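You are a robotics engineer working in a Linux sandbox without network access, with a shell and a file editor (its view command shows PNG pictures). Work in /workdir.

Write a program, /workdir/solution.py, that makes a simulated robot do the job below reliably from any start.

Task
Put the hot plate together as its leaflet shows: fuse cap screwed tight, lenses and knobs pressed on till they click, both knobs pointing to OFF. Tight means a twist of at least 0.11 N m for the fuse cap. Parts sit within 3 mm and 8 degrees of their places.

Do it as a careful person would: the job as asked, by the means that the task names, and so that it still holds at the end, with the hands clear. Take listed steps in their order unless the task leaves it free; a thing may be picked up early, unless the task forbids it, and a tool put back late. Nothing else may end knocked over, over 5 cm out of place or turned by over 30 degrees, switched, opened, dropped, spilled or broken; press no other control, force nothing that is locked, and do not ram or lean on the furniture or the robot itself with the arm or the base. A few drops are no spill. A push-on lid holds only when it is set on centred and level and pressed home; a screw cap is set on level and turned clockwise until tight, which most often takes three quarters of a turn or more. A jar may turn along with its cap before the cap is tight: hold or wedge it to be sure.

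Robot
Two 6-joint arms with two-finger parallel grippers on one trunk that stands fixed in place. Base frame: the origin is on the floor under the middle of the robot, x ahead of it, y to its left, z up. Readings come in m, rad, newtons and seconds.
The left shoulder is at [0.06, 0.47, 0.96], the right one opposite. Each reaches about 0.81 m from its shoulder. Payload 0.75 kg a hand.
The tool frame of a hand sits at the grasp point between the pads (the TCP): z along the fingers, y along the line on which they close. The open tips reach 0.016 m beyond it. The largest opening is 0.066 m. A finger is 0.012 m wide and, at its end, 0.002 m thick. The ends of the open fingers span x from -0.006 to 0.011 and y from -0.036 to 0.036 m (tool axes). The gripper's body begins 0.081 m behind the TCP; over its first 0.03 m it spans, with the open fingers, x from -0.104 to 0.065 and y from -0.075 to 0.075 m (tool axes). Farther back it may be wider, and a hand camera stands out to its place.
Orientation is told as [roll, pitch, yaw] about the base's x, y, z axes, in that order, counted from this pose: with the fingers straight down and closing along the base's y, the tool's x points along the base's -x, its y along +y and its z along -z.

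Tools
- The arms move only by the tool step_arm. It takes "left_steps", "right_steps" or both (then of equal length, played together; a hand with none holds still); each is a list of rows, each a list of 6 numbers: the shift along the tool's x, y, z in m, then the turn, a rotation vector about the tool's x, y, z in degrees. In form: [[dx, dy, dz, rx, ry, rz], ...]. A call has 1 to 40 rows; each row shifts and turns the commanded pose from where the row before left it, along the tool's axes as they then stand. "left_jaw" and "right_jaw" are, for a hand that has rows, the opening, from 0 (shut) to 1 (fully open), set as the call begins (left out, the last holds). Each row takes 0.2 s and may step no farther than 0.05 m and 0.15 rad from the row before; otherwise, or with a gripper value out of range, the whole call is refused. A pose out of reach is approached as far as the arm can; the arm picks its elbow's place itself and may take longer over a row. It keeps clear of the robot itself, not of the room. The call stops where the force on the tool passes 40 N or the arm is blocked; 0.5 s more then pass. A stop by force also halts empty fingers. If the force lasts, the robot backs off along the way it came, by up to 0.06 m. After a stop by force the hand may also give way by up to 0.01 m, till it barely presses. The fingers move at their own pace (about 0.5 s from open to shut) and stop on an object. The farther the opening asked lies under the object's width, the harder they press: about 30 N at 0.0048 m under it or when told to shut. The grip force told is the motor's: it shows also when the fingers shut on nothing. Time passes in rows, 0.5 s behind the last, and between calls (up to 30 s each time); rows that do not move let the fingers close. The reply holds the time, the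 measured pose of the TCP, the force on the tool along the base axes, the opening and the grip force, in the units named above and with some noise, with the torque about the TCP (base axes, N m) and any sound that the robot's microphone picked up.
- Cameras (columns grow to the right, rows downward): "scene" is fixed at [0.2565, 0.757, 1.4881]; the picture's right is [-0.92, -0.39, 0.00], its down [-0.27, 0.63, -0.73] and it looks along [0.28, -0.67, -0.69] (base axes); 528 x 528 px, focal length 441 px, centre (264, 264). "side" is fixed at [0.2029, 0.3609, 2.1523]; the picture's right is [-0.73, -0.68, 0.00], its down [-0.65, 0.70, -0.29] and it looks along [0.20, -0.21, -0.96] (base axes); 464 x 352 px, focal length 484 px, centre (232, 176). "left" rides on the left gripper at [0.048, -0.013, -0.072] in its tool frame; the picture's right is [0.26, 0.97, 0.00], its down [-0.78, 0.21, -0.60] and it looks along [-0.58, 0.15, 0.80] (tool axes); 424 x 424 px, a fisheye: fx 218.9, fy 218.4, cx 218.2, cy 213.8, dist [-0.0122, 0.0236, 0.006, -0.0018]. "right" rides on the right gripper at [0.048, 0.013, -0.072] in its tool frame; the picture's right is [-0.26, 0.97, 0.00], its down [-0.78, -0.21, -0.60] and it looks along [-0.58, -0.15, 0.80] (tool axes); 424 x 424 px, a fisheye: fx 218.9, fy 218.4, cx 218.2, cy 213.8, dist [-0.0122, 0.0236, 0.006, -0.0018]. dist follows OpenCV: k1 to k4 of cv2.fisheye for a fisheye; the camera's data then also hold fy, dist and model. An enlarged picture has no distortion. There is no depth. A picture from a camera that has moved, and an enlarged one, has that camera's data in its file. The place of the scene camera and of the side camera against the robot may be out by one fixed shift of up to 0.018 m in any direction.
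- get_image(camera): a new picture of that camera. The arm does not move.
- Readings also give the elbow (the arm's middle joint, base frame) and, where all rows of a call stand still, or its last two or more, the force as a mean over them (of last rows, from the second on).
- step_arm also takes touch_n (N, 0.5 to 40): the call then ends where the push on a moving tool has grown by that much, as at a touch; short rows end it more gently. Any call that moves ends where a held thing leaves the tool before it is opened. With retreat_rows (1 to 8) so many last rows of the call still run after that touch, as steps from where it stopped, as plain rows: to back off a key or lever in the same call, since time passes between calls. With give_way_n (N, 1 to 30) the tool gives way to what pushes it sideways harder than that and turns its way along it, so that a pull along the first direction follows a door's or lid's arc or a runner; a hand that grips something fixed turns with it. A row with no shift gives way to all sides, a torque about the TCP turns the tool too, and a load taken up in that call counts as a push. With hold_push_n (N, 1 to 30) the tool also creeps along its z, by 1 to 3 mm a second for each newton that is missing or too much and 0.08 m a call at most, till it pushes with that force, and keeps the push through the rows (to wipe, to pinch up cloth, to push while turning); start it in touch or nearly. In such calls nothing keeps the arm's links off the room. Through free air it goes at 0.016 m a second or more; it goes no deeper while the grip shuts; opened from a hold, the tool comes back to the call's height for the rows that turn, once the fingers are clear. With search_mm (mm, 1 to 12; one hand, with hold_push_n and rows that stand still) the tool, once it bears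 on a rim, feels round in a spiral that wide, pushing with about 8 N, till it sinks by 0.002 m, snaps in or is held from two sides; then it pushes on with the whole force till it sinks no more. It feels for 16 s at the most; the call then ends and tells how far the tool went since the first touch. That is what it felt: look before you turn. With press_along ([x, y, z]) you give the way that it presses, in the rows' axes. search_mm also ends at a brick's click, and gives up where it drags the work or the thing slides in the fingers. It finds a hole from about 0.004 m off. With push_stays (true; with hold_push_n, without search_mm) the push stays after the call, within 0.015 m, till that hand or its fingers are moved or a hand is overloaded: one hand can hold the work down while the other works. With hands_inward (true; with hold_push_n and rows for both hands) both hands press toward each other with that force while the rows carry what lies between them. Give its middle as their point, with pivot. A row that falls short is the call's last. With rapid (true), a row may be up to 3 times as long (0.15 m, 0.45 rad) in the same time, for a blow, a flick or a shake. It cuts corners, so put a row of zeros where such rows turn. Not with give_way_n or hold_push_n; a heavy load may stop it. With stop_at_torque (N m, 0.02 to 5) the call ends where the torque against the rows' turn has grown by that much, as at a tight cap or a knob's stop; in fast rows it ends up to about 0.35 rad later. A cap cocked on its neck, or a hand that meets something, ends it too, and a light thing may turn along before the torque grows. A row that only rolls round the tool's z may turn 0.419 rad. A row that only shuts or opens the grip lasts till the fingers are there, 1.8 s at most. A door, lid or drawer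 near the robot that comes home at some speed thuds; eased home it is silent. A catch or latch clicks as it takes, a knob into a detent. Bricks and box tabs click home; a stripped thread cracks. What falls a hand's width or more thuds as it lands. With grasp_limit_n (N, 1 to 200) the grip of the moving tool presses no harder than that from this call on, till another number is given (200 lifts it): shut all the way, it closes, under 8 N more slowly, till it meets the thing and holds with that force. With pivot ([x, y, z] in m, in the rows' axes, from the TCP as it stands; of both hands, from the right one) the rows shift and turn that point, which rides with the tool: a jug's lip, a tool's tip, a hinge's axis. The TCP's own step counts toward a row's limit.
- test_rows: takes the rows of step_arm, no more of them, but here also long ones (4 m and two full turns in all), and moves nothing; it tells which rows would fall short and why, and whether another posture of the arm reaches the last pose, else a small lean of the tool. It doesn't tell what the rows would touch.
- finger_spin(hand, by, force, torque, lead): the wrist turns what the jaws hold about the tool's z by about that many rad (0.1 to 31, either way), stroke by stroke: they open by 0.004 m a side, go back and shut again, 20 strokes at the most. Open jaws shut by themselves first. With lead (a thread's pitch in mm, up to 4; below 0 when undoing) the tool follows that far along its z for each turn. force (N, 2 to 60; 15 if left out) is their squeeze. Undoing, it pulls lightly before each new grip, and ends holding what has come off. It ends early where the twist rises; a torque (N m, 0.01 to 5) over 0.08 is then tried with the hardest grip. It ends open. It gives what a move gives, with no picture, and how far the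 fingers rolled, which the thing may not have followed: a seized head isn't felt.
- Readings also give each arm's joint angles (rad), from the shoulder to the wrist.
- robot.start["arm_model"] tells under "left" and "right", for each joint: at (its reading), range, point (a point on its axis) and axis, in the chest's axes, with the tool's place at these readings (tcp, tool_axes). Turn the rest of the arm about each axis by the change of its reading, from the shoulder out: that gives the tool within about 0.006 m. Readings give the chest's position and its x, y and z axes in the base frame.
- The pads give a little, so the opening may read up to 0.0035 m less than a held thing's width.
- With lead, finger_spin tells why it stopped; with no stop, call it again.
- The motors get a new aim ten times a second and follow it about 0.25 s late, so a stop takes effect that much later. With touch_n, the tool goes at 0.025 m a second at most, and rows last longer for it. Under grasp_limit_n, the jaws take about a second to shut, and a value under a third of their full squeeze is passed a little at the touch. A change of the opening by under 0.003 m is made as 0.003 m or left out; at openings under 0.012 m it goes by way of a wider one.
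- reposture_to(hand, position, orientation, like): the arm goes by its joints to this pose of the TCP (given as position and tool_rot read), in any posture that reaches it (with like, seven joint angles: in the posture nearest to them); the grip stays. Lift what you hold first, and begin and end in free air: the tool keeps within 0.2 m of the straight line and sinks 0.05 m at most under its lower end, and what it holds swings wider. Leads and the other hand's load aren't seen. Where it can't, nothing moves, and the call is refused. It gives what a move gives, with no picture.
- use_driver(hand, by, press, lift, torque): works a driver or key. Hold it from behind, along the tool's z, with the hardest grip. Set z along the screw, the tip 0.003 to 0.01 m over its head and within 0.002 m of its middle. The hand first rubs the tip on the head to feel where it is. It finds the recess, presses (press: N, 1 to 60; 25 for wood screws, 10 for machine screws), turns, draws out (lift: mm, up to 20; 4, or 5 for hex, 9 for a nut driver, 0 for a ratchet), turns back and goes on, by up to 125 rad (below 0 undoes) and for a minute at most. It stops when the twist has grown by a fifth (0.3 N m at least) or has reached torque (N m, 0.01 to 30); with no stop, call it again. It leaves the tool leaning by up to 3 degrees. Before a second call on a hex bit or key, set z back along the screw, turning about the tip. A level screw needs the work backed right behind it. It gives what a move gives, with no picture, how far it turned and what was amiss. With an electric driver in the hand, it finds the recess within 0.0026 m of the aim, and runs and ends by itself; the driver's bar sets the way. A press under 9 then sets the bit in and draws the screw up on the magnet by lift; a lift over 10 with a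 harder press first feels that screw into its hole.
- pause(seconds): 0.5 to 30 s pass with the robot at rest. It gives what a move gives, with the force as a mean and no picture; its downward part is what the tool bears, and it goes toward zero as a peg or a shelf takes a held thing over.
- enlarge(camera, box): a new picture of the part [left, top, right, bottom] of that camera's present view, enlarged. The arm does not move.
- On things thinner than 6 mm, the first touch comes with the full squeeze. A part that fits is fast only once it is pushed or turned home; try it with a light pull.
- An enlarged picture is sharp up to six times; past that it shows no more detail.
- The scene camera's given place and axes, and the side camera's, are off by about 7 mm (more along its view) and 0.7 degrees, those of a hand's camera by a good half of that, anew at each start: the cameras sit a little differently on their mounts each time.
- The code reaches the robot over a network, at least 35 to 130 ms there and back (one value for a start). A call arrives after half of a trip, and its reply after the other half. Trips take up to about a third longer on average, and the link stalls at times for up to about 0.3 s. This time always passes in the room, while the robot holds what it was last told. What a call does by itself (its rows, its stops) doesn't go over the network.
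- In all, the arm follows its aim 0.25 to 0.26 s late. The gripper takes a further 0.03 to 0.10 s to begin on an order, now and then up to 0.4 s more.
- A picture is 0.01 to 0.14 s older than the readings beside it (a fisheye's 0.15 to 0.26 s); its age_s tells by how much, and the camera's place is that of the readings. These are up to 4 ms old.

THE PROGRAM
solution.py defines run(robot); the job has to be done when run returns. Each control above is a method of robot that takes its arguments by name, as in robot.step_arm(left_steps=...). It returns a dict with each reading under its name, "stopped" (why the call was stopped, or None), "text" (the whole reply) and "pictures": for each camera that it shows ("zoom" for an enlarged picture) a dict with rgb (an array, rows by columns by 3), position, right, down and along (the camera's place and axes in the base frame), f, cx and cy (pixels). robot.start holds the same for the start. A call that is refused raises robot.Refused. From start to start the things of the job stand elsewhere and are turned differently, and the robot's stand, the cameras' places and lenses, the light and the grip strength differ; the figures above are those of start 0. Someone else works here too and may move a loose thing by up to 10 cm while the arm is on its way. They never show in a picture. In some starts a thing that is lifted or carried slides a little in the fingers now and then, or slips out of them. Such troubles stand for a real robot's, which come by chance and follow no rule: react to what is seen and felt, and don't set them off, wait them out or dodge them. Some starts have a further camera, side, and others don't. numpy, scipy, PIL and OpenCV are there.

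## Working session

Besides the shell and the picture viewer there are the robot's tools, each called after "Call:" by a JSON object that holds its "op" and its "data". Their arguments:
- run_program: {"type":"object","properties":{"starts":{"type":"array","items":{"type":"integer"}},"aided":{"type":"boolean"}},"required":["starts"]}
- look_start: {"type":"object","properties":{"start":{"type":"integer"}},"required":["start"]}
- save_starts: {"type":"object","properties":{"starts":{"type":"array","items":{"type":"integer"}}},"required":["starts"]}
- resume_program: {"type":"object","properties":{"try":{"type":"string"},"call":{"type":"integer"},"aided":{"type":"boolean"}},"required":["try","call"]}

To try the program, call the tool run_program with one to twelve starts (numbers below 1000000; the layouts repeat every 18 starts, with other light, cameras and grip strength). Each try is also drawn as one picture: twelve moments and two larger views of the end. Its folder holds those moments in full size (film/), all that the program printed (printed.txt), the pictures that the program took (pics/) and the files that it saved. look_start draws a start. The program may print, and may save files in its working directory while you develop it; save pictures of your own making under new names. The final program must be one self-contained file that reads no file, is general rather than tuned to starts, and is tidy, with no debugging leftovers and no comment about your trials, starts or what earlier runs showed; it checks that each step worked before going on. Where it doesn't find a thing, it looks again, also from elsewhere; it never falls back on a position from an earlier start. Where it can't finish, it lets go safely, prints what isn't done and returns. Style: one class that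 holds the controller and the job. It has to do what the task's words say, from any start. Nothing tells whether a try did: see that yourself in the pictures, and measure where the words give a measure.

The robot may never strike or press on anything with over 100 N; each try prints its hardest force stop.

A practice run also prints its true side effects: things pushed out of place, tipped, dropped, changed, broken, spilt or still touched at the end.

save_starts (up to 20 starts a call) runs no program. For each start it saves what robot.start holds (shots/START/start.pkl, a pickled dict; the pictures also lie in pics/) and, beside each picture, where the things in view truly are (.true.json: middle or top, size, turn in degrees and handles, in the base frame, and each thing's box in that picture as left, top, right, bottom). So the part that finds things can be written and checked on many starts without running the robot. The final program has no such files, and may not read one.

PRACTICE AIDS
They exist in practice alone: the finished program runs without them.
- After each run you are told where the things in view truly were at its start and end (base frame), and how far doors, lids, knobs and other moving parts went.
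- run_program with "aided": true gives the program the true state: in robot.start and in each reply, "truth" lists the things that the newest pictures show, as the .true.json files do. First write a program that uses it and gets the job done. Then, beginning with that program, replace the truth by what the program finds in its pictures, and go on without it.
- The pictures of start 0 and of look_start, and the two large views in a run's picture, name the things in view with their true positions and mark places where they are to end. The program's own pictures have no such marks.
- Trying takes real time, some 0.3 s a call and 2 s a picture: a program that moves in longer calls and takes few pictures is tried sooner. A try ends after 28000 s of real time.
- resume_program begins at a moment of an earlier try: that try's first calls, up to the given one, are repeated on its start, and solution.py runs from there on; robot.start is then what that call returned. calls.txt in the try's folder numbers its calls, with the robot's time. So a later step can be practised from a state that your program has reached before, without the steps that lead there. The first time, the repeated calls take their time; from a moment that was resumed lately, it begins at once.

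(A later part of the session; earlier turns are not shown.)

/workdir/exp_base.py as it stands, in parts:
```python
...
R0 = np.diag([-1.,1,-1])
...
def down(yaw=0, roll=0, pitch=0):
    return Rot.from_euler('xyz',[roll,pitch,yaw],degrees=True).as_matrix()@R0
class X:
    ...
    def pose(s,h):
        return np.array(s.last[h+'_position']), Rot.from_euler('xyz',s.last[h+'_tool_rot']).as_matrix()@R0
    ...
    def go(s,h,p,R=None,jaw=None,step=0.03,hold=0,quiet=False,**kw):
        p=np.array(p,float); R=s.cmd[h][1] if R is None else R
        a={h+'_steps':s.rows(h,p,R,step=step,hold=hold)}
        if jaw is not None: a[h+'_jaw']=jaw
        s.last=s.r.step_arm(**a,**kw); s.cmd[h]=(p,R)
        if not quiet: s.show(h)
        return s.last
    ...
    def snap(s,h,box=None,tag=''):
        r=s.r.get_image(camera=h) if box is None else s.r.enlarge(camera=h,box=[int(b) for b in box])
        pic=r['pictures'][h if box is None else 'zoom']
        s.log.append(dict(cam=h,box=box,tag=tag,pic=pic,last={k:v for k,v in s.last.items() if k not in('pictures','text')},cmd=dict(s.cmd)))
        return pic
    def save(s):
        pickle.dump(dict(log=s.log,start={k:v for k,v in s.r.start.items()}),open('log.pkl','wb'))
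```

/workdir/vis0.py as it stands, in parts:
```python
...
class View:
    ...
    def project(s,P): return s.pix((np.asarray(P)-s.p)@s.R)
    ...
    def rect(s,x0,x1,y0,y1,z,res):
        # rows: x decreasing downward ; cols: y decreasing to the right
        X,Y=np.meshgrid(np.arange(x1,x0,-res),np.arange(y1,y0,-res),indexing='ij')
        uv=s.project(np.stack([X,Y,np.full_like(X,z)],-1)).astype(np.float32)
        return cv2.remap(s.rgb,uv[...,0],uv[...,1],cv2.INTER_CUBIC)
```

View /workdir/tmp/a.png

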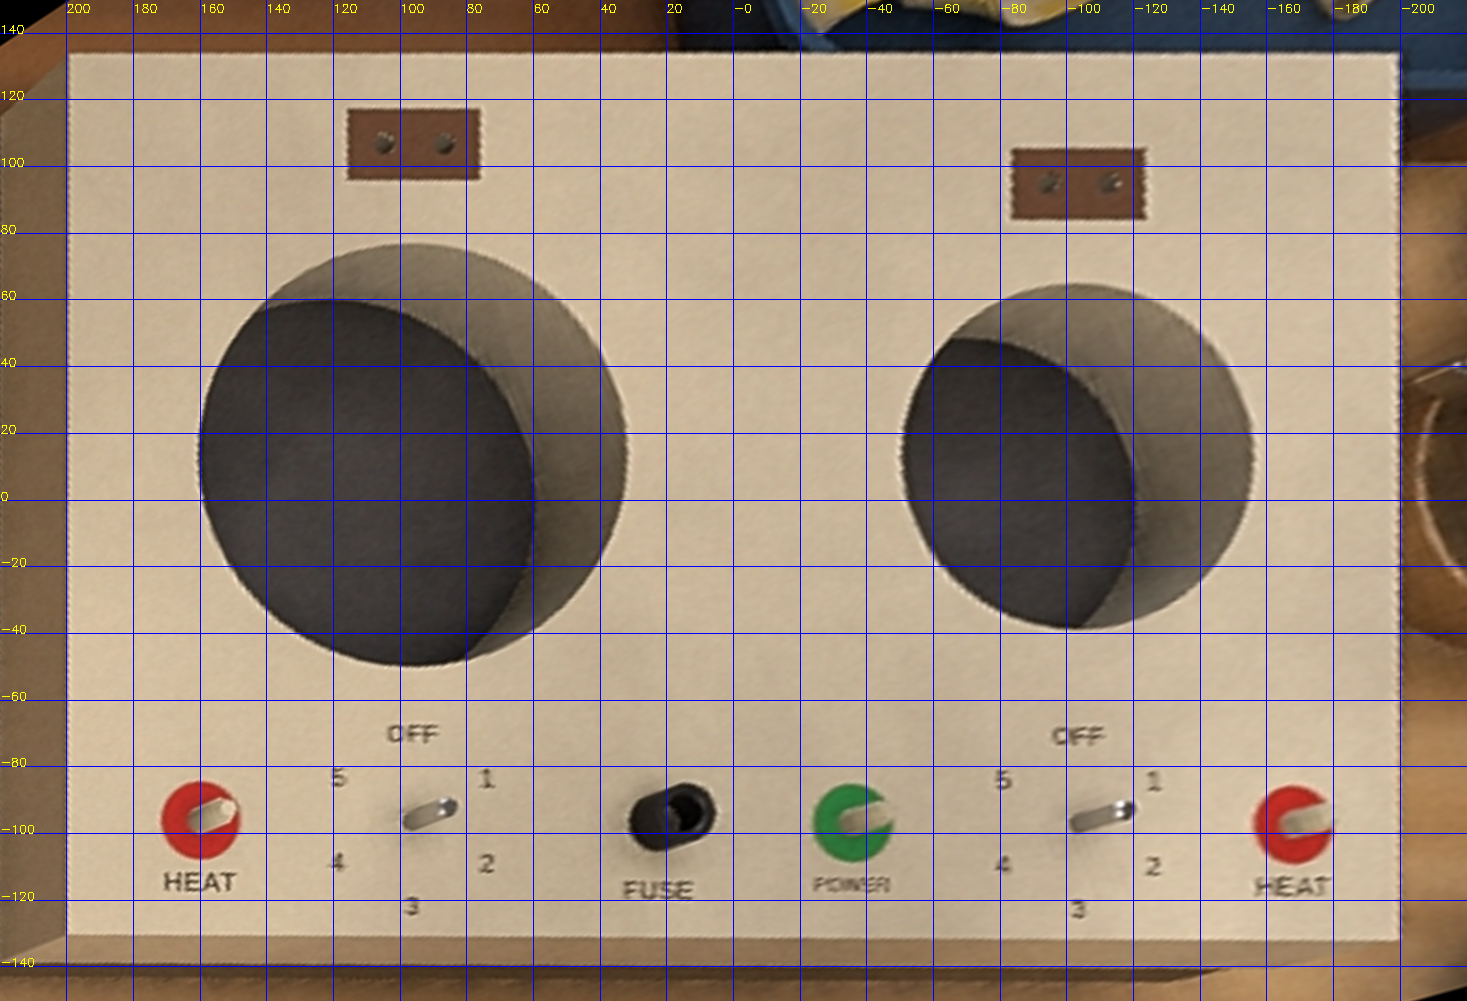

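```bash
cd /workdir; cat > fit0.py <<'EOF'
from vis0 import *
from scipy.optimize import least_squares
G0=dict(hx=.134,hy=.2,Lx=.014,Ly=.096,Lr=.064,Sx=.014,Sy=-.103,Sr=.052,d1x=-.096,d1y=.16,d2x=-.0965,d2y=-.036,d3x=-.097,d3y=-.167,dr=.012,
  s1x=.107,s1y=.096,s2x=.095,s2y=-.103,sw=.02,sh=.011)
def circ(x,y,r,n,sign):
    a=np.linspace(0,2*np.pi,n,endpoint=False); d=np.c_[np.cos(a),np.sin(a),0*a]
    return np.array([x,y,0])+r*d, d*sign
def box(x,y,hx,hy,nx,ny,sign):
    P=[];N=[]
    for s in(-1,1):
        for t in np.linspace(-.9,.9,ny): P.append([x+s*hx,y+t*hy,0]);N.append([s*sign,0,0])
        for t in np.linspace(-.9,.9,nx): P.append([x+t*hx,y+s*hy,0]);N.append([0,s*sign,0])
    return np.array(P),np.array(N,float)
def model(g):
    # N points to the cream side
    L=[box(0,0,g['hx'],g['hy'],30,44,-1),circ(g['Lx'],g['Ly'],g['Lr'],60,1),circ(g['Sx'],g['Sy'],g['Sr'],50,1)]
    L+=[circ(g[f'd{i}x'],g[f'd{i}y'],g['dr'],24,1) for i in (1,2,3)]
    L+=[box(g[f's{i}x'],g[f's{i}y'],g['sh'],g['sw'],4,7,1) for i in(1,2)]
    return np.vstack([l[0] for l in L]),np.vstack([l[1] for l in L]),np.concatenate([[i]*len(l[0]) for i,l in enumerate(L)])
def cream(v):
    im=v.rgb.astype(np.float32); return np.minimum(im[...,0],im[...,1])*.5+im[...,2]*.5
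def normals(v,P,N):
    uv=v.project(P); T=np.cross(N,[0,0,1.]); t=v.project(P+1e-4*T)-uv; n=np.c_[-t[:,1],t[:,0]]; n/=np.linalg.norm(n,axis=1,keepdims=True)+1e-12
    n*=np.sign(np.sum(n*(v.project(P+1e-4*N)-uv),1))[:,None]
    return uv,n
def search(v,I,P,N,L):
    uv,n=normals(v,P,N); s=np.arange(-L-2,L+2.01,.5)
    q=(uv[:,None]+s[None,:,None]*n[:,None]).astype(np.float32)
    pr=cv2.remap(I,q[...,0],q[...,1],cv2.INTER_LINEAR,borderValue=np.nan)
    g=pr[:,3:-1]-pr[:,1:-3]; lo=pr[:,:-4]; hi=pr[:,4:]; s=s[2:-2]
    g=np.where((lo>32)&(hi>110),g,0); g=np.nan_to_num(g)
    k=np.argmax((np.minimum(g,25)+.02*g)[:,1:-1]*np.exp(-.5*(s[1:-1]/L)**2)*((g[:,1:-1]>=g[:,2:])&(g[:,1:-1]>=g[:,:-2])),1)+1; i=np.arange(len(k))
    a,b,c=g[i,k-1],g[i,k],g[i,k+1]; off=s[k]+.5*np.clip(.5*(a-c)/(a-2*b+c-1e-6),-1,1)
    ok=(b>6)&(((P-v.p)@v.R)[:,2]>.03)
    return uv+off[:,None]*n,n,ok
def move(v,R0,p0,a): v.R=Rot.from_rotvec(a[:3]).as_matrix()@R0; v.p=p0+a[3:6]
def refine(v,I,P,N,Ls):
    for L in Ls:
        m,n,ok=search(v,I,P,N,L); R0,p0=v.R,v.p
        if ok.sum()<10: return 0,9
        def res(a): move(v,R0,p0,a); return np.r_[np.sum((v.project(P[ok])-m[ok])*n[ok],1),a[:3]*L*10,a[3:]*L*50]
        r=least_squares(res,np.zeros(6),loss='cauchy',f_scale=max(.3,L/6),x_scale=[1,1,1,.2,.2,.2],max_nfev=10); e=res(r.x)[:-6]
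    return (abs(e)<.7).sum(),np.median(abs(e))
def locate(v,P,N):
    I=cv2.GaussianBlur(cream(v),(0,0),.6); R0,p0=v.R,v.p
    B=cv2.GaussianBlur(I,(0,0),2.5); gx=cv2.Sobel(B,cv2.CV_32F,1,0)/8; gy=cv2.Sobel(B,cv2.CV_32F,0,1)/8
    mag=np.hypot(gx,gy)+3; good=cv2.erode((I>30).astype(np.uint8),np.ones((7,7))); gx*=good/mag; gy*=good/mag
    C=[]
    _,n=normals(v,P,N)
    for a in np.arange(-7,7.1,1):
      for b in np.arange(-7,7.1,1):
        for c in(-4,0,4):
            move(v,R0,p0,np.r_[np.radians([a,b,c]),0,0,0]); q=v.project(P).astype(np.float32)[None]
            C.append((np.sum(cv2.remap(gx,q[...,0],q[...,1],1)*n[:,0]+cv2.remap(gy,q[...,0],q[...,1],1)*n[:,1]),a,b,c))
    C.sort(reverse=True); best=None
    for _,a,b,c in C[:4]:
        move(v,R0,p0,np.r_[np.radians([a,b,c]),0,0,0]); k,e=refine(v,I,P,N,(12,8,6,4,3,2,2))
        if best is None or k>best[0]: best=(k,e,v.R,v.p)
    v.R,v.p=best[2:]; return best[:2]
if __name__=='__main__':
    d=pickle.load(open('runs/004_start0/log.pkl','rb')); P,N,_=model(G0); out=[]
    for i,e in enumerate(d['log']):
        if e['box'] is not None: continue
        v=View(e['pic']); v.p=v.p-[.612,.055,.812]; R0,p0=v.R,v.p
        k,r=locate(v,P,N); out.append((i,k,v.R,v.p))
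        print(i,e['cam'],k,round(r,2),np.round(Rot.from_matrix(v.R@R0.T).as_rotvec(degrees=True),1),np.round((v.p-p0)*1e3,1),np.round(p0,2))
    pickle.dump(out,open('tmp/loc.pkl','wb'))
EOF
time python3 fit0.py
```

```text
0 left 243 0.25 [0.9 6.5 0.5] [ 14.3  15.4 -10.7] [-0.21  0.03  0.21]
2 left 49 0.18 [-1.   4.9  2.7] [5.6 6.1 0.1] [-0.25  0.09  0.24]
3 left 202 0.29 [0.5 6.3 0.2] [ 12.3  15.  -10.8] [-0.21  0.01  0.28]
4 left 231 0.3 [0.4 4.7 2.9] [14.  10.3 -2.4] [-0.36 -0.04  0.16]
5 left 81 0.09 [-1.6  3.6  1.2] [ 2.1 16.4 -8.6] [-0.27  0.    0.29]
6 left 51 0.18 [-0.5  6.4  3.3] [ 6.   5.9 11.8] [-0.28 -0.01  0.18]
7 left 57 0.21 [ 0.1 -0.1  1. ] [-64.5  -0.3  29.7] [-0.51  0.06  0.24]
9 left 89 0.22 [-1.1  3.6  2.3] [  7.6  17.1 -10. ] [-0.27 -0.01  0.22]
10 left 138 0.27 [2.3 3.9 4.5] [16.2  2.9 -1.7] [-0.54 -0.02  0.2 ]
11 left 134 0.25 [-0.1  5.4  0.9] [11.4 15.1 -3.2] [-0.26 -0.12  0.21]
12 left 124 0.26 [-0.5  4.2  2.4] [11.4 13.5 -7.1] [-0.28 -0.07  0.16]
13 left 308 0.16 [1.8 4.1 3.3] [13.1  8.3 -2.4] [-0.54  0.06  0.18]
14 left 32 0.39 [ 1.7 -1.8 -3.1] [26.7 -3.1 -3.1] [-0.5   0.09  0.2 ]
16 left 85 0.19 [-1.   3.9  2.3] [ 4.7  6.4 -6.4] [-0.31  0.08  0.27]
17 left 73 0.16 [0.8 3.8 3.1] [  9.   11.  -11.6] [-0.4   0.04  0.24]
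18 left 0 9 [-4. -7. -4.] [0. 0. 0.] [-0.36  0.18  0.16]
19 left 51 0.39 [-3.6 -4.5 -2.9] [ 4.5 20.1 46.2] [-0.5   0.04  0.24]
20 left 29 0.19 [-1.5  5.1  2.9] [1.  8.3 4.4] [-0.41  0.15  0.2 ]
21 left 286 0.25 [2.  3.7 3.6] [17.3 14.4 -4.1] [-0.52  0.04  0.2 ]
23 left 266 0.24 [0.3 4.7 3.1] [13.9  9.6 -3.7] [-0.37  0.08  0.26]
24 left 244 0.27 [0.5 4.8 2.4] [13.4 12.2 -5.6] [-0.38 -0.05  0.27]
25 left 166 0.33 [-0.7  4.8  2.4] [11.8 10.6 -2.3] [-0.25  0.01  0.18]
26 left 86 0.13 [-0.   4.6  3.1] [11.6  8.2 -3.8] [-0.33  0.06  0.19]
27 left 84 0.32 [-2.2  5.   2.1] [ 9.4 19.9 -0.5] [-0.26  0.01  0.22]
28 left 28 0.57 [ -8.5 -13.1  -0.9] [-55.8   6.   -6.7] [-0.43  0.09  0.15]
30 left 97 0.17 [0.7 4.5 3.1] [15.3  9.8 -7. ] [-0.37 -0.1   0.16]
31 left 238 0.31 [-0.9  5.3  0.5] [17.2 11.9 -1.1] [-0.23  0.02  0.28]
32 left 178 0.17 [0.4 4.9 2.6] [ 9.7  5.5 -1.9] [-0.49  0.13  0.25]
33 left 50 0.12 [-4.3  1.3  0.7] [-12.8  25.7   0.7] [-0.26  0.04  0.2 ]
34 left 20 0.61 [-2.1 -5.3 -4.1] [-3.6  5.4 -4.9] [-0.33  0.13  0.25]
35 left 79 0.28 [-1.9  5.1  2. ] [ 9.4 17.9  0.2] [-0.22 -0.03  0.18]
37 left 34 0.43 [-4.2 -7.2  1.6] [-10.2  -0.9  -4.2] [-0.48  0.08  0.21]
38 left 249 0.29 [-0.9  4.8  0.6] [12.2 13.3 -4. ] [-0.26 -0.08  0.29]
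39 left 154 0.25 [-0.1  4.6  4. ] [12.5  8.  -2.5] [-0.34  0.11  0.18]
40 left 329 0.23 [0.3 4.9 1.9] [12.   8.7 -1.1] [-0.4   0.07  0.28]
41 left 59 0.33 [-5.9 -2.5 -5.9] [-0.8 18.1 -9.4] [-0.36 -0.08  0.16]
42 right 251 0.28 [-0.5  3.8  0.6] [ 2.2 -5.9  0.3] [-0.14 -0.21  0.27]
44 right 232 0.31 [-0.2  2.5  1. ] [ 0.4 -4.8  5.1] [-0.2  -0.13  0.26]
45 right 229 0.37 [-0.1  2.4  1.1] [ 0.3 -4.2  5.2] [-0.2  -0.13  0.26]
46 right 250 0.27 [-0.5  1.8 -0.8] [-1.4 -7.7  3.5] [-0.23 -0.26  0.16]
47 right 171 0.23 [ 1.1  1.4 -0.1] [-3.6 -0.8  2.6] [-0.2  -0.39  0.22]
48 right 203 0.28 [ 0.9  1.6 -0.1] [ 1.6 -7.1 -2.8] [-0.08 -0.35  0.15]
49 right 277 0.31 [1.  1.7 0.5] [ 0.2 -1.7 -2.1] [-0.09 -0.26  0.21]
51 right 308 0.32 [0.7 2.  0.2] [ 0.1 -0.1  2.5] [-0.14 -0.28  0.24]
52 right 218 0.26 [-0.5  2.3 -0.7] [3.1 2.9 1.2] [-0.25 -0.13  0.21]
53 right 209 0.23 [1.  2.6 0.9] [ 3.9 -8.2  2.1] [-0.08 -0.3   0.19]
54 right 304 0.36 [0.2 2.6 1. ] [  5.7 -10.7   0.6] [-0.12 -0.22  0.27]
55 right 262 0.32 [-0.1  2.6  0.9] [ 4.5 -9.   4.3] [-0.12 -0.22  0.26]
56 right 214 0.27 [-0.6  2.3 -0.4] [0.9 3.7 4.4] [-0.28 -0.1   0.19]
58 right 224 0.28 [ 0.3  1.7 -0.5] [  2.5 -10.3   0.7] [-0.13 -0.3   0.16]
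59 right 220 0.33 [0.2 2.3 0.7] [  3.  -10.6   2.8] [-0.08 -0.24  0.16]
60 right 145 0.31 [0.9 2.4 0.4] [ 1.6 -3.1  2.5] [-0.13 -0.34  0.24]
61 right 261 0.33 [0.3 2.1 0.1] [1.  0.5 2.8] [-0.18 -0.19  0.22]
62 right 198 0.21 [ 1.5  1.1 -0.1] [-0.7 -2.4 -0.7] [-0.15 -0.42  0.17]
63 right 273 0.33 [-0.2  2.1 -0.3] [ 0.7 -8.9  2.7] [-0.18 -0.21  0.16]
65 right 181 0.42 [-0.1  2.5  0.7] [ 2.2 -0.4  5.5] [-0.19 -0.11  0.22]
66 right 208 0.35 [0.1 2.7 0. ] [  3.6 -10.    1.6] [-0.09 -0.23  0.15]
67 right 204 0.33 [0.7 3.1 0.7] [ 4.1 -2.   5. ] [-0.09 -0.23  0.22]
68 right 204 0.28 [0.2 3.1 0.8] [ 1.  -5.5  0.1] [-0.06 -0.29  0.23]
69 right 226 0.28 [-0.2  1.9 -0.4] [  6.1 -12.5   0.8] [-0.22 -0.24  0.15]
70 right 196 0.33 [-0.5  2.7 -0.6] [ 0.6 -2.5  0.7] [-0.14 -0.14  0.16]
72 right 231 0.33 [-0.7  2.1 -0.2] [-0.7  0.7  1.5] [-0.28 -0.09  0.2 ]
73 right 270 0.33 [ 0.5  1.7 -0.3] [ 3.4 -9.8 -3. ] [-0.11 -0.31  0.16]
74 right 201 0.34 [-0.5  1.9 -0.9] [-2.6 -1.2  3. ] [-0.2  -0.15  0.09]
75 right 186 0.32 [-0.   3.8  0.3] [-0.3 -7.7 -2. ] [-0.09 -0.18  0.15]
76 right 223 0.34 [0.4 2.4 0.3] [  7.3 -11.7  -0.3] [-0.07 -0.21  0.16]
77 right 267 0.36 [-0.6  2.1  0.4] [ 0.5 -7.5  0.1] [-0.23 -0.06  0.16]
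79 right 205 0.23 [-1.1  0.7 -1.8] [  7.8 -13.5  -0.9] [-0.25 -0.17  0.08]
80 right 251 0.34 [0.8 2.  0.2] [  6.  -10.6  -0.9] [-0.09 -0.29  0.17]
81 right 230 0.38 [0.6 2.7 0.4] [  5.3 -13.3  -7. ] [-0.03 -0.25  0.19]
82 right 214 0.31 [-0.5  2.  -0.4] [-0.5 -0.2  3.3] [-0.31 -0.12  0.17]
83 right 208 0.26 [ 0.2  2.1 -0.2] [ 1.4 -9.8  1.4] [-0.11 -0.24  0.09]
real	0m12.367s
user	0m12.457s
sys	0m0.100s
```

```bash
cd /workdir; cat > kin0.py <<'EOF'
import numpy as np
from scipy.spatial.transform import Rotation as Rot
J6=[0,1,3,4,5,6]
def rotv(v):
    t=np.linalg.norm(v)
    if t<1e-12: return np.eye(3)
    x,y,z=v/t; K=np.array([[0,-z,y],[z,0,-x],[-y,x,0]]); return np.eye(3)+np.sin(t)*K+(1-np.cos(t))*K@K
def logr(R): return Rot.from_matrix(R).as_rotvec()
class Kin:
    def __init__(s,m,chest):
        s.at=np.array(m['at'])[J6]; s.pt=np.array(m['point'])[J6]+chest; s.ax=np.array(m['axis'])[J6]; s.ax/=np.linalg.norm(s.ax,axis=1,keepdims=True)
        s.rng=np.array(m['range'])[J6]; s.tcp=np.array(m['tcp'])+chest; s.R=Rot.from_matrix(np.array(m['tool_axes']).T).as_matrix()
    def fk(s,q):
        R=np.eye(3); t=np.zeros(3); A=[];P=[]
        for a,p,d in zip(s.ax,s.pt,q-s.at):
            A.append(R@a); P.append(R@p+t); Q=rotv(a*d); t=t+R@(p-Q@p); R=R@Q
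        p=R@s.tcp+t; A=np.array(A); P=np.array(P)
        return p,R@s.R,np.vstack([np.cross(A,p-P).T,A.T]),P
    def ik(s,p,R,q):
        q=np.array(q,float)
        for _ in range(40):
            a,B,J,_=s.fk(q); e=np.r_[p-a,logr(R@B.T)]
            if np.abs(e).max()<1e-5: return q
            d=np.linalg.solve(J.T@J+1e-5*np.eye(6),J.T@e); q+=d*min(1,.4/np.abs(d).max())
        return None
EOF
python3 - <<'EOF'
from vis0 import *; from kin0 import *
d=pickle.load(open('runs/004_start0/log.pkl','rb')); st=d['start']
R0=np.diag([-1.,1,-1])
for h in('left','right'):
    k=Kin(st['arm_model'][h],np.array([0,0,.96])); E=[];C=[]
    for e in d['log']:
        if e['cam']!=h: continue
        q=np.array(e['last'][h+'_joint angles'])[J6]; p,R,J,P=k.fk(q)
        Rr=Rot.from_euler('xyz',e['last'][h+'_tool_rot']).as_matrix()@R0; pr=np.array(e['last'][h+'_position'])
        E.append(np.r_[(pr-p)*1e3,np.degrees(logr(Rr@R.T))])
        v=View(e['pic']); C.append(np.r_[Rr.T@(v.p-pr)*1e3,np.degrees(logr(Rr.T@v.R))])
    print(np.mean(E,0),np.std(E,0)); print(np.mean(C,0),np.std(C,0))
    print(k.fk(np.zeros(6)))
for i in (1,2,3,5):
    s=pickle.load(open(f'shots/{i}/start.pkl','rb'))
    for h in('left','right'):
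        Rr=Rot.from_euler('xyz',s[h+'_tool_rot']).as_matrix()@R0; pr=np.array(s[h+'_position']); v=View(s['pictures'][h])
        print(i,h,Rr.T@(v.p-pr)*1e3,np.degrees(logr(Rr.T@v.R)),v.f,v.c,v.k,v.rgb.shape)
EOF
```

```text
[-0.0016  0.0872 -0.1143  0.013   0.0136 -0.0073] [0.2073 0.2631 0.2532 0.0652 0.051  0.0603]
[ 47.8153 -12.8411 -72.3311 -31.1864 -23.9316  72.4627] [0.2508 0.3948 0.8054 0.1323 0.1692 0.0678]
(array([0.1196, 0.47  , 1.7597]), array([[ 1.    ,  0.0008, -0.0007],
       [-0.0008,  1.    ,  0.    ],
       [ 0.0007, -0.    ,  1.    ]]), array([[ 0.    ,  0.7997,  0.4997,  0.    ,  0.1997, -0.    ],
       [-0.0596,  0.    ,  0.    ,  0.0001,  0.    ,  0.    ],
       [ 0.    , -0.0596, -0.    , -0.    ,  0.0001,  0.    ],
       [ 0.    , -0.    , -0.    , -0.0001, -0.    , -0.0001],
       [ 0.    ,  1.    ,  1.    , -0.0001,  1.    , -0.    ],
       [-1.    ,  0.    ,  0.    , -1.    , -0.0001, -1.    ]]), array([[0.06  , 0.47  , 0.912 ],
       [0.06  , 0.47  , 0.96  ],
       [0.1196, 0.47  , 1.26  ],
       [0.1196, 0.47  , 1.4601],
       [0.1196, 0.47  , 1.56  ],
       [0.1196, 0.4701, 1.6647]]))
[-0.0534 -0.0124 -0.0091 -0.0012  0.0139 -0.0095] [0.273  0.2638 0.3242 0.0526 0.0504 0.0579]
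[ 48.3559  12.8858 -72.8585 -25.7637 -33.3704 100.7931] [0.2246 0.2767 0.6693 0.1542 0.0829 0.0919]
(array([ 0.1194, -0.47  ,  1.7597]), array([[ 1.    , -0.0009, -0.0008],
       [ 0.0009,  1.    ,  0.0001],
       [ 0.0008, -0.0001,  1.    ]]), array([[ 0.    ,  0.7997,  0.4997,  0.0001,  0.1997,  0.0001],
       [ 0.0594,  0.0001,  0.    , -0.0001,  0.    , -0.    ],
       [-0.    , -0.0594,  0.0001, -0.    ,  0.0001,  0.    ],
       [ 0.    , -0.0001, -0.0001,  0.    , -0.0001, -0.0001],
       [ 0.    ,  1.    ,  1.    , -0.    ,  1.    ,  0.    ],
       [ 1.    ,  0.    , -0.    ,  1.    , -0.    ,  1.    ]]), array([[ 0.06  , -0.47  ,  0.9119],
       [ 0.06  , -0.47  ,  0.96  ],
       [ 0.1195, -0.47  ,  1.26  ],
       [ 0.1195, -0.47  ,  1.46  ],
       [ 0.1196, -0.47  ,  1.5599],
       [ 0.1195, -0.47  ,  1.6646]]))
1 left [ 48.0952 -13.4492 -72.451 ] [-31.1095 -23.8669  72.3969] [218.9 218.4] [217.7 213.3] [-0.0122  0.0236  0.006  -0.0018] (424, 424, 3)
1 right [ 48.0834  13.1283 -72.5137] [-25.6156 -33.2059 100.6905] [218.9 218.4] [217.7 213.3] [-0.0122  0.0236  0.006  -0.0018] (424, 424, 3)
2 left [ 48.0824 -13.1297 -72.4137] [-31.1379 -23.9595  72.4628] [218.9 218.4] [217.7 213.3] [-0.0122  0.0236  0.006  -0.0018] (424, 424, 3)
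2 right [ 48.3339  12.8344 -72.6168] [-25.6823 -33.2187 100.8062] [218.9 218.4] [217.7 213.3] [-0.0122  0.0236  0.006  -0.0018] (424, 424, 3)
3 left [ 48.6973 -13.2229 -72.5286] [-31.3131 -23.7886  72.4161] [218.9 218.4] [217.7 213.3] [-0.0122  0.0236  0.006  -0.0018] (424, 424, 3)
3 right [ 48.2011  12.6417 -72.6383] [-25.7677 -33.0753 100.775 ] [218.9 218.4] [217.7 213.3] [-0.0122  0.0236  0.006  -0.0018] (424, 424, 3)
5 left [ 48.6564 -12.532  -72.3517] [-31.1754 -24.0128  72.5026] [218.9 218.4] [217.7 213.3] [-0.0122  0.0236  0.006  -0.0018] (424, 424, 3)
5 right [ 48.3594  12.7721 -72.6309] [-25.7058 -33.3423 100.7918] [218.9 218.4] [217.7 213.3] [-0.0122  0.0236  0.006  -0.0018] (424, 424, 3)
```

```bash
cd /workdir; cat kin0.py exp_base.py > exp_lib.py; cat >> exp_lib.py <<'EOF'
    def setup(s):
        s.k={h:Kin(s.r.start['arm_model'][h],np.array([0,0,.96])) for h in('left','right')}
        s.tr=[]
    def q(s,h): return np.array(s.last[h+'_joint angles'])[J6]
    def solve(s,h,p,R):
        sh=s.k[h].pt[1]; w=np.array(p)-.2*R[:,2]-sh
        if np.linalg.norm(w)>.588: return None
        a=np.arctan2(w[1],w[0])*s.k[h].ax[0][2]
        q=s.k[h].ik(np.array(p),R,[a,.6,1.,0,1.3,0])
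        if q is None: return None
        q=(q+np.pi)%(2*np.pi)-np.pi
        if np.any(q<s.k[h].rng[:,0]+.1) or np.any(q>s.k[h].rng[:,1]-.1) or abs(q[3])>1.2: return None
        return q
    def goq(s,h,q,tag='',**kw):
        p,R,_,_=s.k[h].fk(q); s.go(h,p,R,quiet=True,**kw)
        odd={k:v for k,v in s.last.items() if 'reach' in k or (k=='stopped' and v)}
        if odd: print(tag,odd); s.cmd[h]=s.pose(h)
        s.tr.append((tag,h,np.array(q),{k:v for k,v in s.last.items() if k not in('text','pictures')}))
def lean(head,tilt,roll=0): return Rot.from_euler('ZYX',[head,-tilt,roll],degrees=True).as_matrix()@R0
EOF
cat exp_lib.py > solution.py; cat >> solution.py <<'EOF'
def run(robot):
    x=X(robot); x.setup()
    rng=np.random.default_rng(0)
    for h,o,sg in (('left','right',1),('right','left',-1)):
        x.goq(o,x.solve(o,[0.33,-0.45*sg,1.05],down()),step=.045)
        n=0
        while n<22:
            p=np.array([rng.uniform(0.47,0.64),0.055+sg*rng.uniform(-0.06,0.2),rng.uniform(0.865,.93)])
            hd=np.degrees(np.arctan2(p[1]-.47*sg,p[0]-.06))
            q=x.solve(h,p,lean(hd+rng.uniform(-40,40),rng.uniform(0,35),rng.uniform(-5,5)))
            if q is None: continue
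            x.goq(h,q,'rand',step=0.045,hold=2); x.snap(h,tag='rand')
            if n%3==0: x.snap(h,[110,80,330,300],tag='z')
            n+=1
        p=np.array([.5,.055+sg*.14,.87]); hd=np.degrees(np.arctan2(p[1]-.47*sg,p[0]-.06))
        q0=x.solve(h,p,lean(hd,20)); x.goq(h,q0,'mid')
        for j in range(6):
            amp=[.012,.03,.025,.05,.04,.05][j]
            seq=np.r_[np.arange(1,7),np.arange(5,-7,-1),np.arange(-5,1)]/6*amp
            for i,v in enumerate(seq):
                q=q0.copy(); q[j]+=v; x.goq(h,q,f'j{j}',hold=0)
                if h=='left' and i%3==2: x.snap(h,tag=f'j{j}')
    pickle.dump(x.tr,open('tr.pkl','wb'))
    x.save()
EOF
```

```text
(no output)
```

Call:
{"op": "run_program", "data": {"starts": [6]}}

```text
start 6: the program ran to its end; ended at 335 s after 444 calls; force stops 0; side effects: none; picture: runs/005_start6/film.png
truly, at the start (base frame, m): large chrome bowl middle [0.48, 0.37, 0.768], turned -90.0 degrees; large heating element middle [0.658, 0.37, 0.77], turned -90.0 degrees; small chrome bowl middle [0.48, -0.26, 0.768], turned -90.0 degrees; small heating element middle [0.658, -0.26, 0.77], turned -90.0 degrees; cartridge fuse middle [0.427, 0.075, 0.776], turned -90.0 degrees; control knob middle [0.429, 0.25, 0.763], turned -65.0 degrees; control knob middle [0.429, -0.14, 0.763], turned -130.0 degrees; red lamp lens middle [0.397, -0.087, 0.76], turned 147.0 degrees; red lamp lens middle [0.401, 0.035, 0.76], turned 114.0 degrees; green lamp lens middle [0.598, -0.174, 0.76], turned 177.0 degrees; fuse cap middle [0.42, -0.017, 0.764], turned 75.0 degrees; hot plate middle [0.612, 0.055, 0.788], turned -90.0 degrees; hot plate parts board middle [0.575, 0.055, 0.755], turned -90.0 degrees
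truly, at the end (base frame, m): large chrome bowl middle [0.48, 0.37, 0.768], turned -90.0 degrees; large heating element middle [0.658, 0.37, 0.77], turned -90.0 degrees; small chrome bowl middle [0.48, -0.26, 0.768], turned -90.0 degrees; small heating element middle [0.658, -0.26, 0.77], turned -90.0 degrees; cartridge fuse middle [0.427, 0.075, 0.776], turned -90.0 degrees; control knob middle [0.429, 0.25, 0.763], turned -65.0 degrees; control knob middle [0.429, -0.14, 0.763], turned -130.0 degrees; red lamp lens middle [0.397, -0.087, 0.76], turned 147.0 degrees; red lamp lens middle [0.401, 0.035, 0.76], turned 114.0 degrees; green lamp lens middle [0.598, -0.174, 0.76], turned 177.0 degrees; fuse cap middle [0.42, -0.017, 0.764], turned 75.0 degrees; hot plate middle [0.612, 0.055, 0.788], turned -90.0 degrees; hot plate parts board middle [0.575, 0.055, 0.755], turned -90.0 degrees; yellow towel middle [0.867, -0.121, 0.766], its own corners [[0.814, -0.011, 0.778], [0.836, -0.074, 0.745], [0.82, -0.201, 0.768], [0.976, -0.096, 0.778]], 22% lying open; blue enamel dish middle [0.865, -0.14, 0.757], turned -90.0 degrees; folded teal t-shirt middle [0.585, 0.585, 0.771], turned -89.0 degrees
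```

```bash
cd /workdir; R=$(ls -d runs/* | tail -1); head -20 $R/printed.txt; python3 -c "import matplotlib; print(matplotlib.__version__)"
```

```text
Traceback (most recent call last):
  File "<string>", line 1, in <module>
    import matplotlib; print(matplotlib.__version__)
    ^^^^^^^^^^^^^^^^^
ModuleNotFoundError: No module named 'matplotlib'
```

```bash
cd /workdir; cat > plot.py <<'EOF'
import numpy as np, cv2
def panel(series,title='',W=400,H=300,line=True):
    im=np.full((H,W,3),255,np.uint8); X=np.concatenate([s[0] for s in series]); Y=np.concatenate([s[1] for s in series])
    x0,x1,y0,y1=X.min(),X.max()+1e-9,Y.min(),Y.max()+1e-9
    f=lambda x,y:(int(45+(x-x0)/(x1-x0)*(W-55)),int(H-20-(y-y0)/(y1-y0)*(H-40)))
    cv2.line(im,f(x0,0),f(x1,0),(200,200,200)); cv2.line(im,f(0,y0),f(0,y1),(200,200,200))
    for (xs,ys),c in zip(series,[(255,0,0),(0,0,255),(0,150,0),(200,0,200),(0,0,0),(0,180,180)]*5):
        pts=[f(a,b) for a,b in zip(xs,ys)]
        for i,p in enumerate(pts):
            cv2.circle(im,p,2,c,-1)
            if line and i: cv2.line(im,pts[i-1],p,c,1)
    for t,p in((f'{y1:.3g}',(0,25)),(f'{y0:.3g}',(0,H-20)),(f'{x0:.3g}',(45,H-5)),(f'{x1:.3g}',(W-45,H-5)),(title,(60,12))): cv2.putText(im,t,p,0,.4,(0,0,0))
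    return im
def grid(ims,cols,out):
    while len(ims)%cols: ims.append(np.zeros_like(ims[0]))
    cv2.imwrite(out,np.vstack([np.hstack(ims[i:i+cols]) for i in range(0,len(ims),cols)])[...,::-1])
EOF
python3 - <<'EOF'
from vis0 import *; from kin0 import *; from plot import *
d=pickle.load(open('runs/005_start6/log.pkl','rb')); st=d['start']; tr=pickle.load(open('runs/005_start6/tr.pkl','rb'))
K={h:Kin(st['arm_model'][h],np.array([0,0,.96])) for h in('left','right')}
ims=[];ims2=[]
for j in range(6):
    S=[];S2=[]
    for h in K:
        r=[t for t in tr if t[0]==f'j{j}' and t[1]==h]
        c=np.array([t[2][j] for t in r]); m=np.array([t[3][h+'_joint angles'][J6[j]] for t in r]); c0=c.mean()
        S.append(((c-c0)*1e3,(m-c0)*1e3))
        r=[t for t in tr if t[1]==h]
        e=[];tau=[]
        for t in r:
            q=np.array(t[3][h+'_joint angles'])[J6]; J=K[h].fk(q)[2]
            e.append((t[2]-q)[j]*1e3); tau.append((J.T@np.r_[t[3][h+'_contact_force'],t[3][h+'_torque']])[j])
        S2.append((np.array(e),np.array(tau)))
    ims.append(panel(S,f'j{j} meas vs cmd mrad',350,260)); ims2.append(panel(S2,f'j{j} tau vs cmd-meas',350,260,line=False))
grid(ims+ims2,3,'tmp/a.png')
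EOF
```

```text
(no output)
```

View /workdir/tmp/a.png

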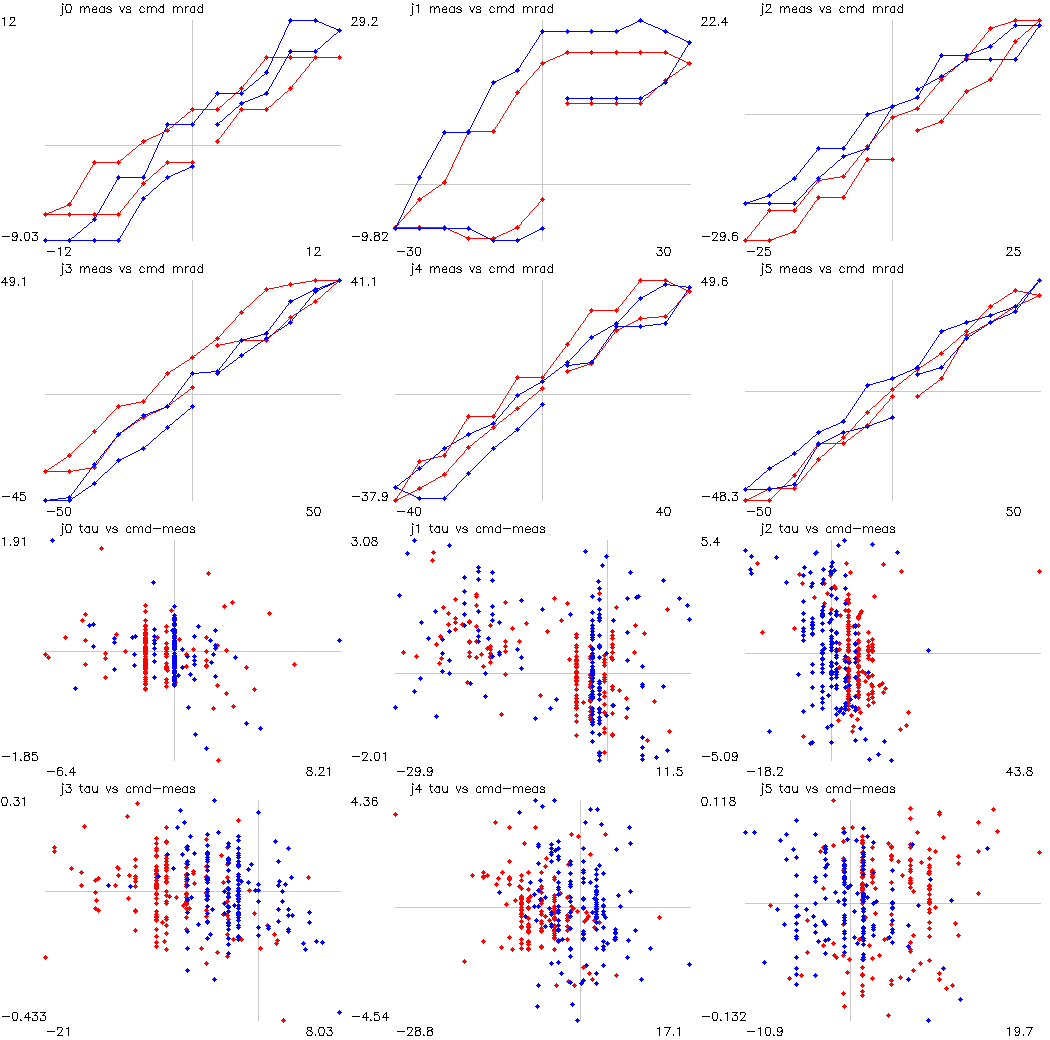

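```bash
cd /workdir; cat > ba0.py <<'EOF'
from fit0 import *
from scipy.sparse import lil_matrix
d=pickle.load(open('runs/005_start6/log.pkl','rb')); g=dict(G0); P,N,ID=model(g); V=[]
for i,e in enumerate(d['log']):
    v=View(e['pic']); v.p=v.p-[.612,.055,.812]; v.R0,v.p0=v.R,v.p; v.e=e; v.i=i
    v.I=cv2.GaussianBlur(cream(v),(0,0),.6)
    if e['box'] is None: k,r=locate(v,P,N)
    else:
        v.R,v.p=V[-1].R,V[-1].p; k,r=refine(v,v.I,P,N,(4,3,2,2))
    v.n=k; V.append(v)
print([v.n for v in V])
U=[v for v in V if v.n>60 and v.e['tag'] in('rand','z')]
keys=[k for k in g if k!='hy']
for it in range(4):
    P,N,ID=model(g); obs=[search(v,v.I,P,N,3 if it<2 else 2) for v in U]; base=[(v.R,v.p) for v in U]
    def res(a):
        gg=dict(g); gg.update({k:g[k]+a[j] for j,k in enumerate(keys)}); P,N,_=model(gg); out=[]
        for j,(v,(m,n,ok)) in enumerate(zip(U,obs)):
            move(v,*base[j],a[len(keys)+6*j:][:6]); out.append(np.sum((v.project(P[ok])-m[ok])*n[ok],1)+a[-1])
        return np.concatenate(out)
    n=len(keys)+6*len(U)+1; S=lil_matrix((sum(o[2].sum() for o in obs),n)); S[:,:len(keys)]=1; S[:,-1]=1; r0=0
    for j,o in enumerate(obs): S[r0:r0+o[2].sum(),len(keys)+6*j:len(keys)+6*j+6]=1; r0+=o[2].sum()
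    r=least_squares(res,np.zeros(n),jac_sparsity=S,loss='cauchy',f_scale=.3,x_scale='jac',max_nfev=25); e=res(r.x)
    g.update({k:g[k]+r.x[j] for j,k in enumerate(keys)}); print(np.median(abs(e)),r.x[-1],{k:round(float(v)*1e3,1) for k,v in g.items()})
P,N,ID=model(g)
for v in V: v.n,v.r=refine(v,v.I,P,N,(3,2,2))
pickle.dump((g,[(v.i,v.n,v.R,v.p) for v in V]),open('tmp/ba.pkl','wb'))
acc=[]
for v in U:
    if v.k is None or True:
        im=v.rect(-.145,.145,-.21,.21,0,.0003).astype(np.float32); im[cream(type('a',(),{'rgb':im}))<40]=np.nan; acc.append(im[::1,::1].astype(np.float16))
out=np.zeros(acc[0].shape,np.uint8)
import warnings; warnings.simplefilter('ignore')
for r in range(0,len(out),50): out[r:r+50]=np.nan_to_num(np.nanmedian(np.array([a[r:r+50] for a in acc],np.float32),0))
Image.fromarray(out).save('tmp/top.png')
EOF
time python3 ba0.py
```

```text
[np.int64(156), np.int64(104), np.int64(158), np.int64(179), np.int64(202), np.int64(129), np.int64(187), np.int64(228), np.int64(150), np.int64(106), np.int64(150), np.int64(65), np.int64(146), np.int64(96), np.int64(87), np.int64(241), np.int64(205), np.int64(130), np.int64(215), np.int64(131), np.int64(94), np.int64(76), np.int64(168), np.int64(172), np.int64(99), np.int64(62), np.int64(165), np.int64(219), np.int64(171), np.int64(48), np.int64(180), np.int64(173), np.int64(177), np.int64(172), np.int64(176), np.int64(159), np.int64(166), np.int64(172), np.int64(171), np.int64(177), np.int64(169), np.int64(174), np.int64(165), np.int64(164), np.int64(174), np.int64(177), np.int64(169), np.int64(171), np.int64(177), np.int64(167), np.int64(166), np.int64(184), np.int64(183), np.int64(167), np.int64(172), np.int64(174), np.int64(176), np.int64(173), np.int64(166), np.int64(171), np.int64(167), np.int64(174), np.int64(172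), np.int64(177), np.int64(176), np.int64(167), np.int64(171), np.int64(171), np.int64(171), np.int64(162), np.int64(165), np.int64(162), np.int64(171), np.int64(166), np.int64(174), np.int64(171), np.int64(169), np.int64(167), np.int64(242), np.int64(178), np.int64(214), np.int64(144), np.int64(167), np.int64(116), np.int64(208), np.int64(170), np.int64(132), np.int64(68), np.int64(228), np.int64(188), np.int64(116), np.int64(84), np.int64(192), np.int64(210), np.int64(202), np.int64(159), np.int64(128), np.int64(213), np.int64(247), np.int64(167), np.int64(229), np.int64(210), np.int64(158), np.int64(112), np.int64(198), np.int64(200), np.int64(138), np.int64(72)]
0.26332358549898705 -0.11201865271297468 {'hx': 133.9, 'hy': 200.0, 'Lx': 13.9, 'Ly': 96.0, 'Lr': 64.1, 'Sx': 13.9, 'Sy': -103.5, 'Sr': 52.5, 'd1x': -96.3, 'd1y': 160.0, 'd2x': -97.0, 'd2y': -35.8, 'd3x': -97.3, 'd3y': -167.6, 'dr': 11.9, 's1x': 107.3, 's1y': 95.9, 's2x': 95.6, 's2y': -103.6, 'sw': 20.0, 'sh': 11.0}
0.25225254143248466 -0.15155102339911833 {'hx': 133.8, 'hy': 200.0, 'Lx': 13.8, 'Ly': 96.0, 'Lr': 64.2, 'Sx': 13.7, 'Sy': -103.7, 'Sr': 52.6, 'd1x': -96.5, 'd1y': 160.0, 'd2x': -97.4, 'd2y': -35.8, 'd3x': -97.7, 'd3y': -167.7, 'dr': 12.0, 's1x': 107.3, 's1y': 95.9, 's2x': 95.6, 's2y': -104.0, 'sw': 20.1, 'sh': 11.0}
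0.23542952093819847 -0.15962377382237475 {'hx': 133.6, 'hy': 200.0, 'Lx': 13.7, 'Ly': 96.0, 'Lr': 64.3, 'Sx': 13.5, 'Sy': -103.8, 'Sr': 52.7, 'd1x': -96.8, 'd1y': 160.1, 'd2x': -97.8, 'd2y': -35.8, 'd3x': -98.0, 'd3y': -167.8, 'dr': 12.0, 's1x': 107.2, 's1y': 95.8, 's2x': 95.5, 's2y': -104.1, 'sw': 20.1, 'sh': 11.1}
0.2222484036596602 -0.17068271743040092 {'hx': 133.5, 'hy': 200.0, 'Lx': 13.5, 'Ly': 96.0, 'Lr': 64.4, 'Sx': 13.3, 'Sy': -103.9, 'Sr': 52.8, 'd1x': -97.0, 'd1y': 160.1, 'd2x': -98.2, 'd2y': -35.7, 'd3x': -98.2, 'd3y': -167.9, 'dr': 12.0, 's1x': 107.1, 's1y': 95.8, 's2x': 95.3, 's2y': -104.2, 'sw': 20.1, 'sh': 11.1}
real	0m47.274s
user	0m55.366s
sys	0m2.607s
```

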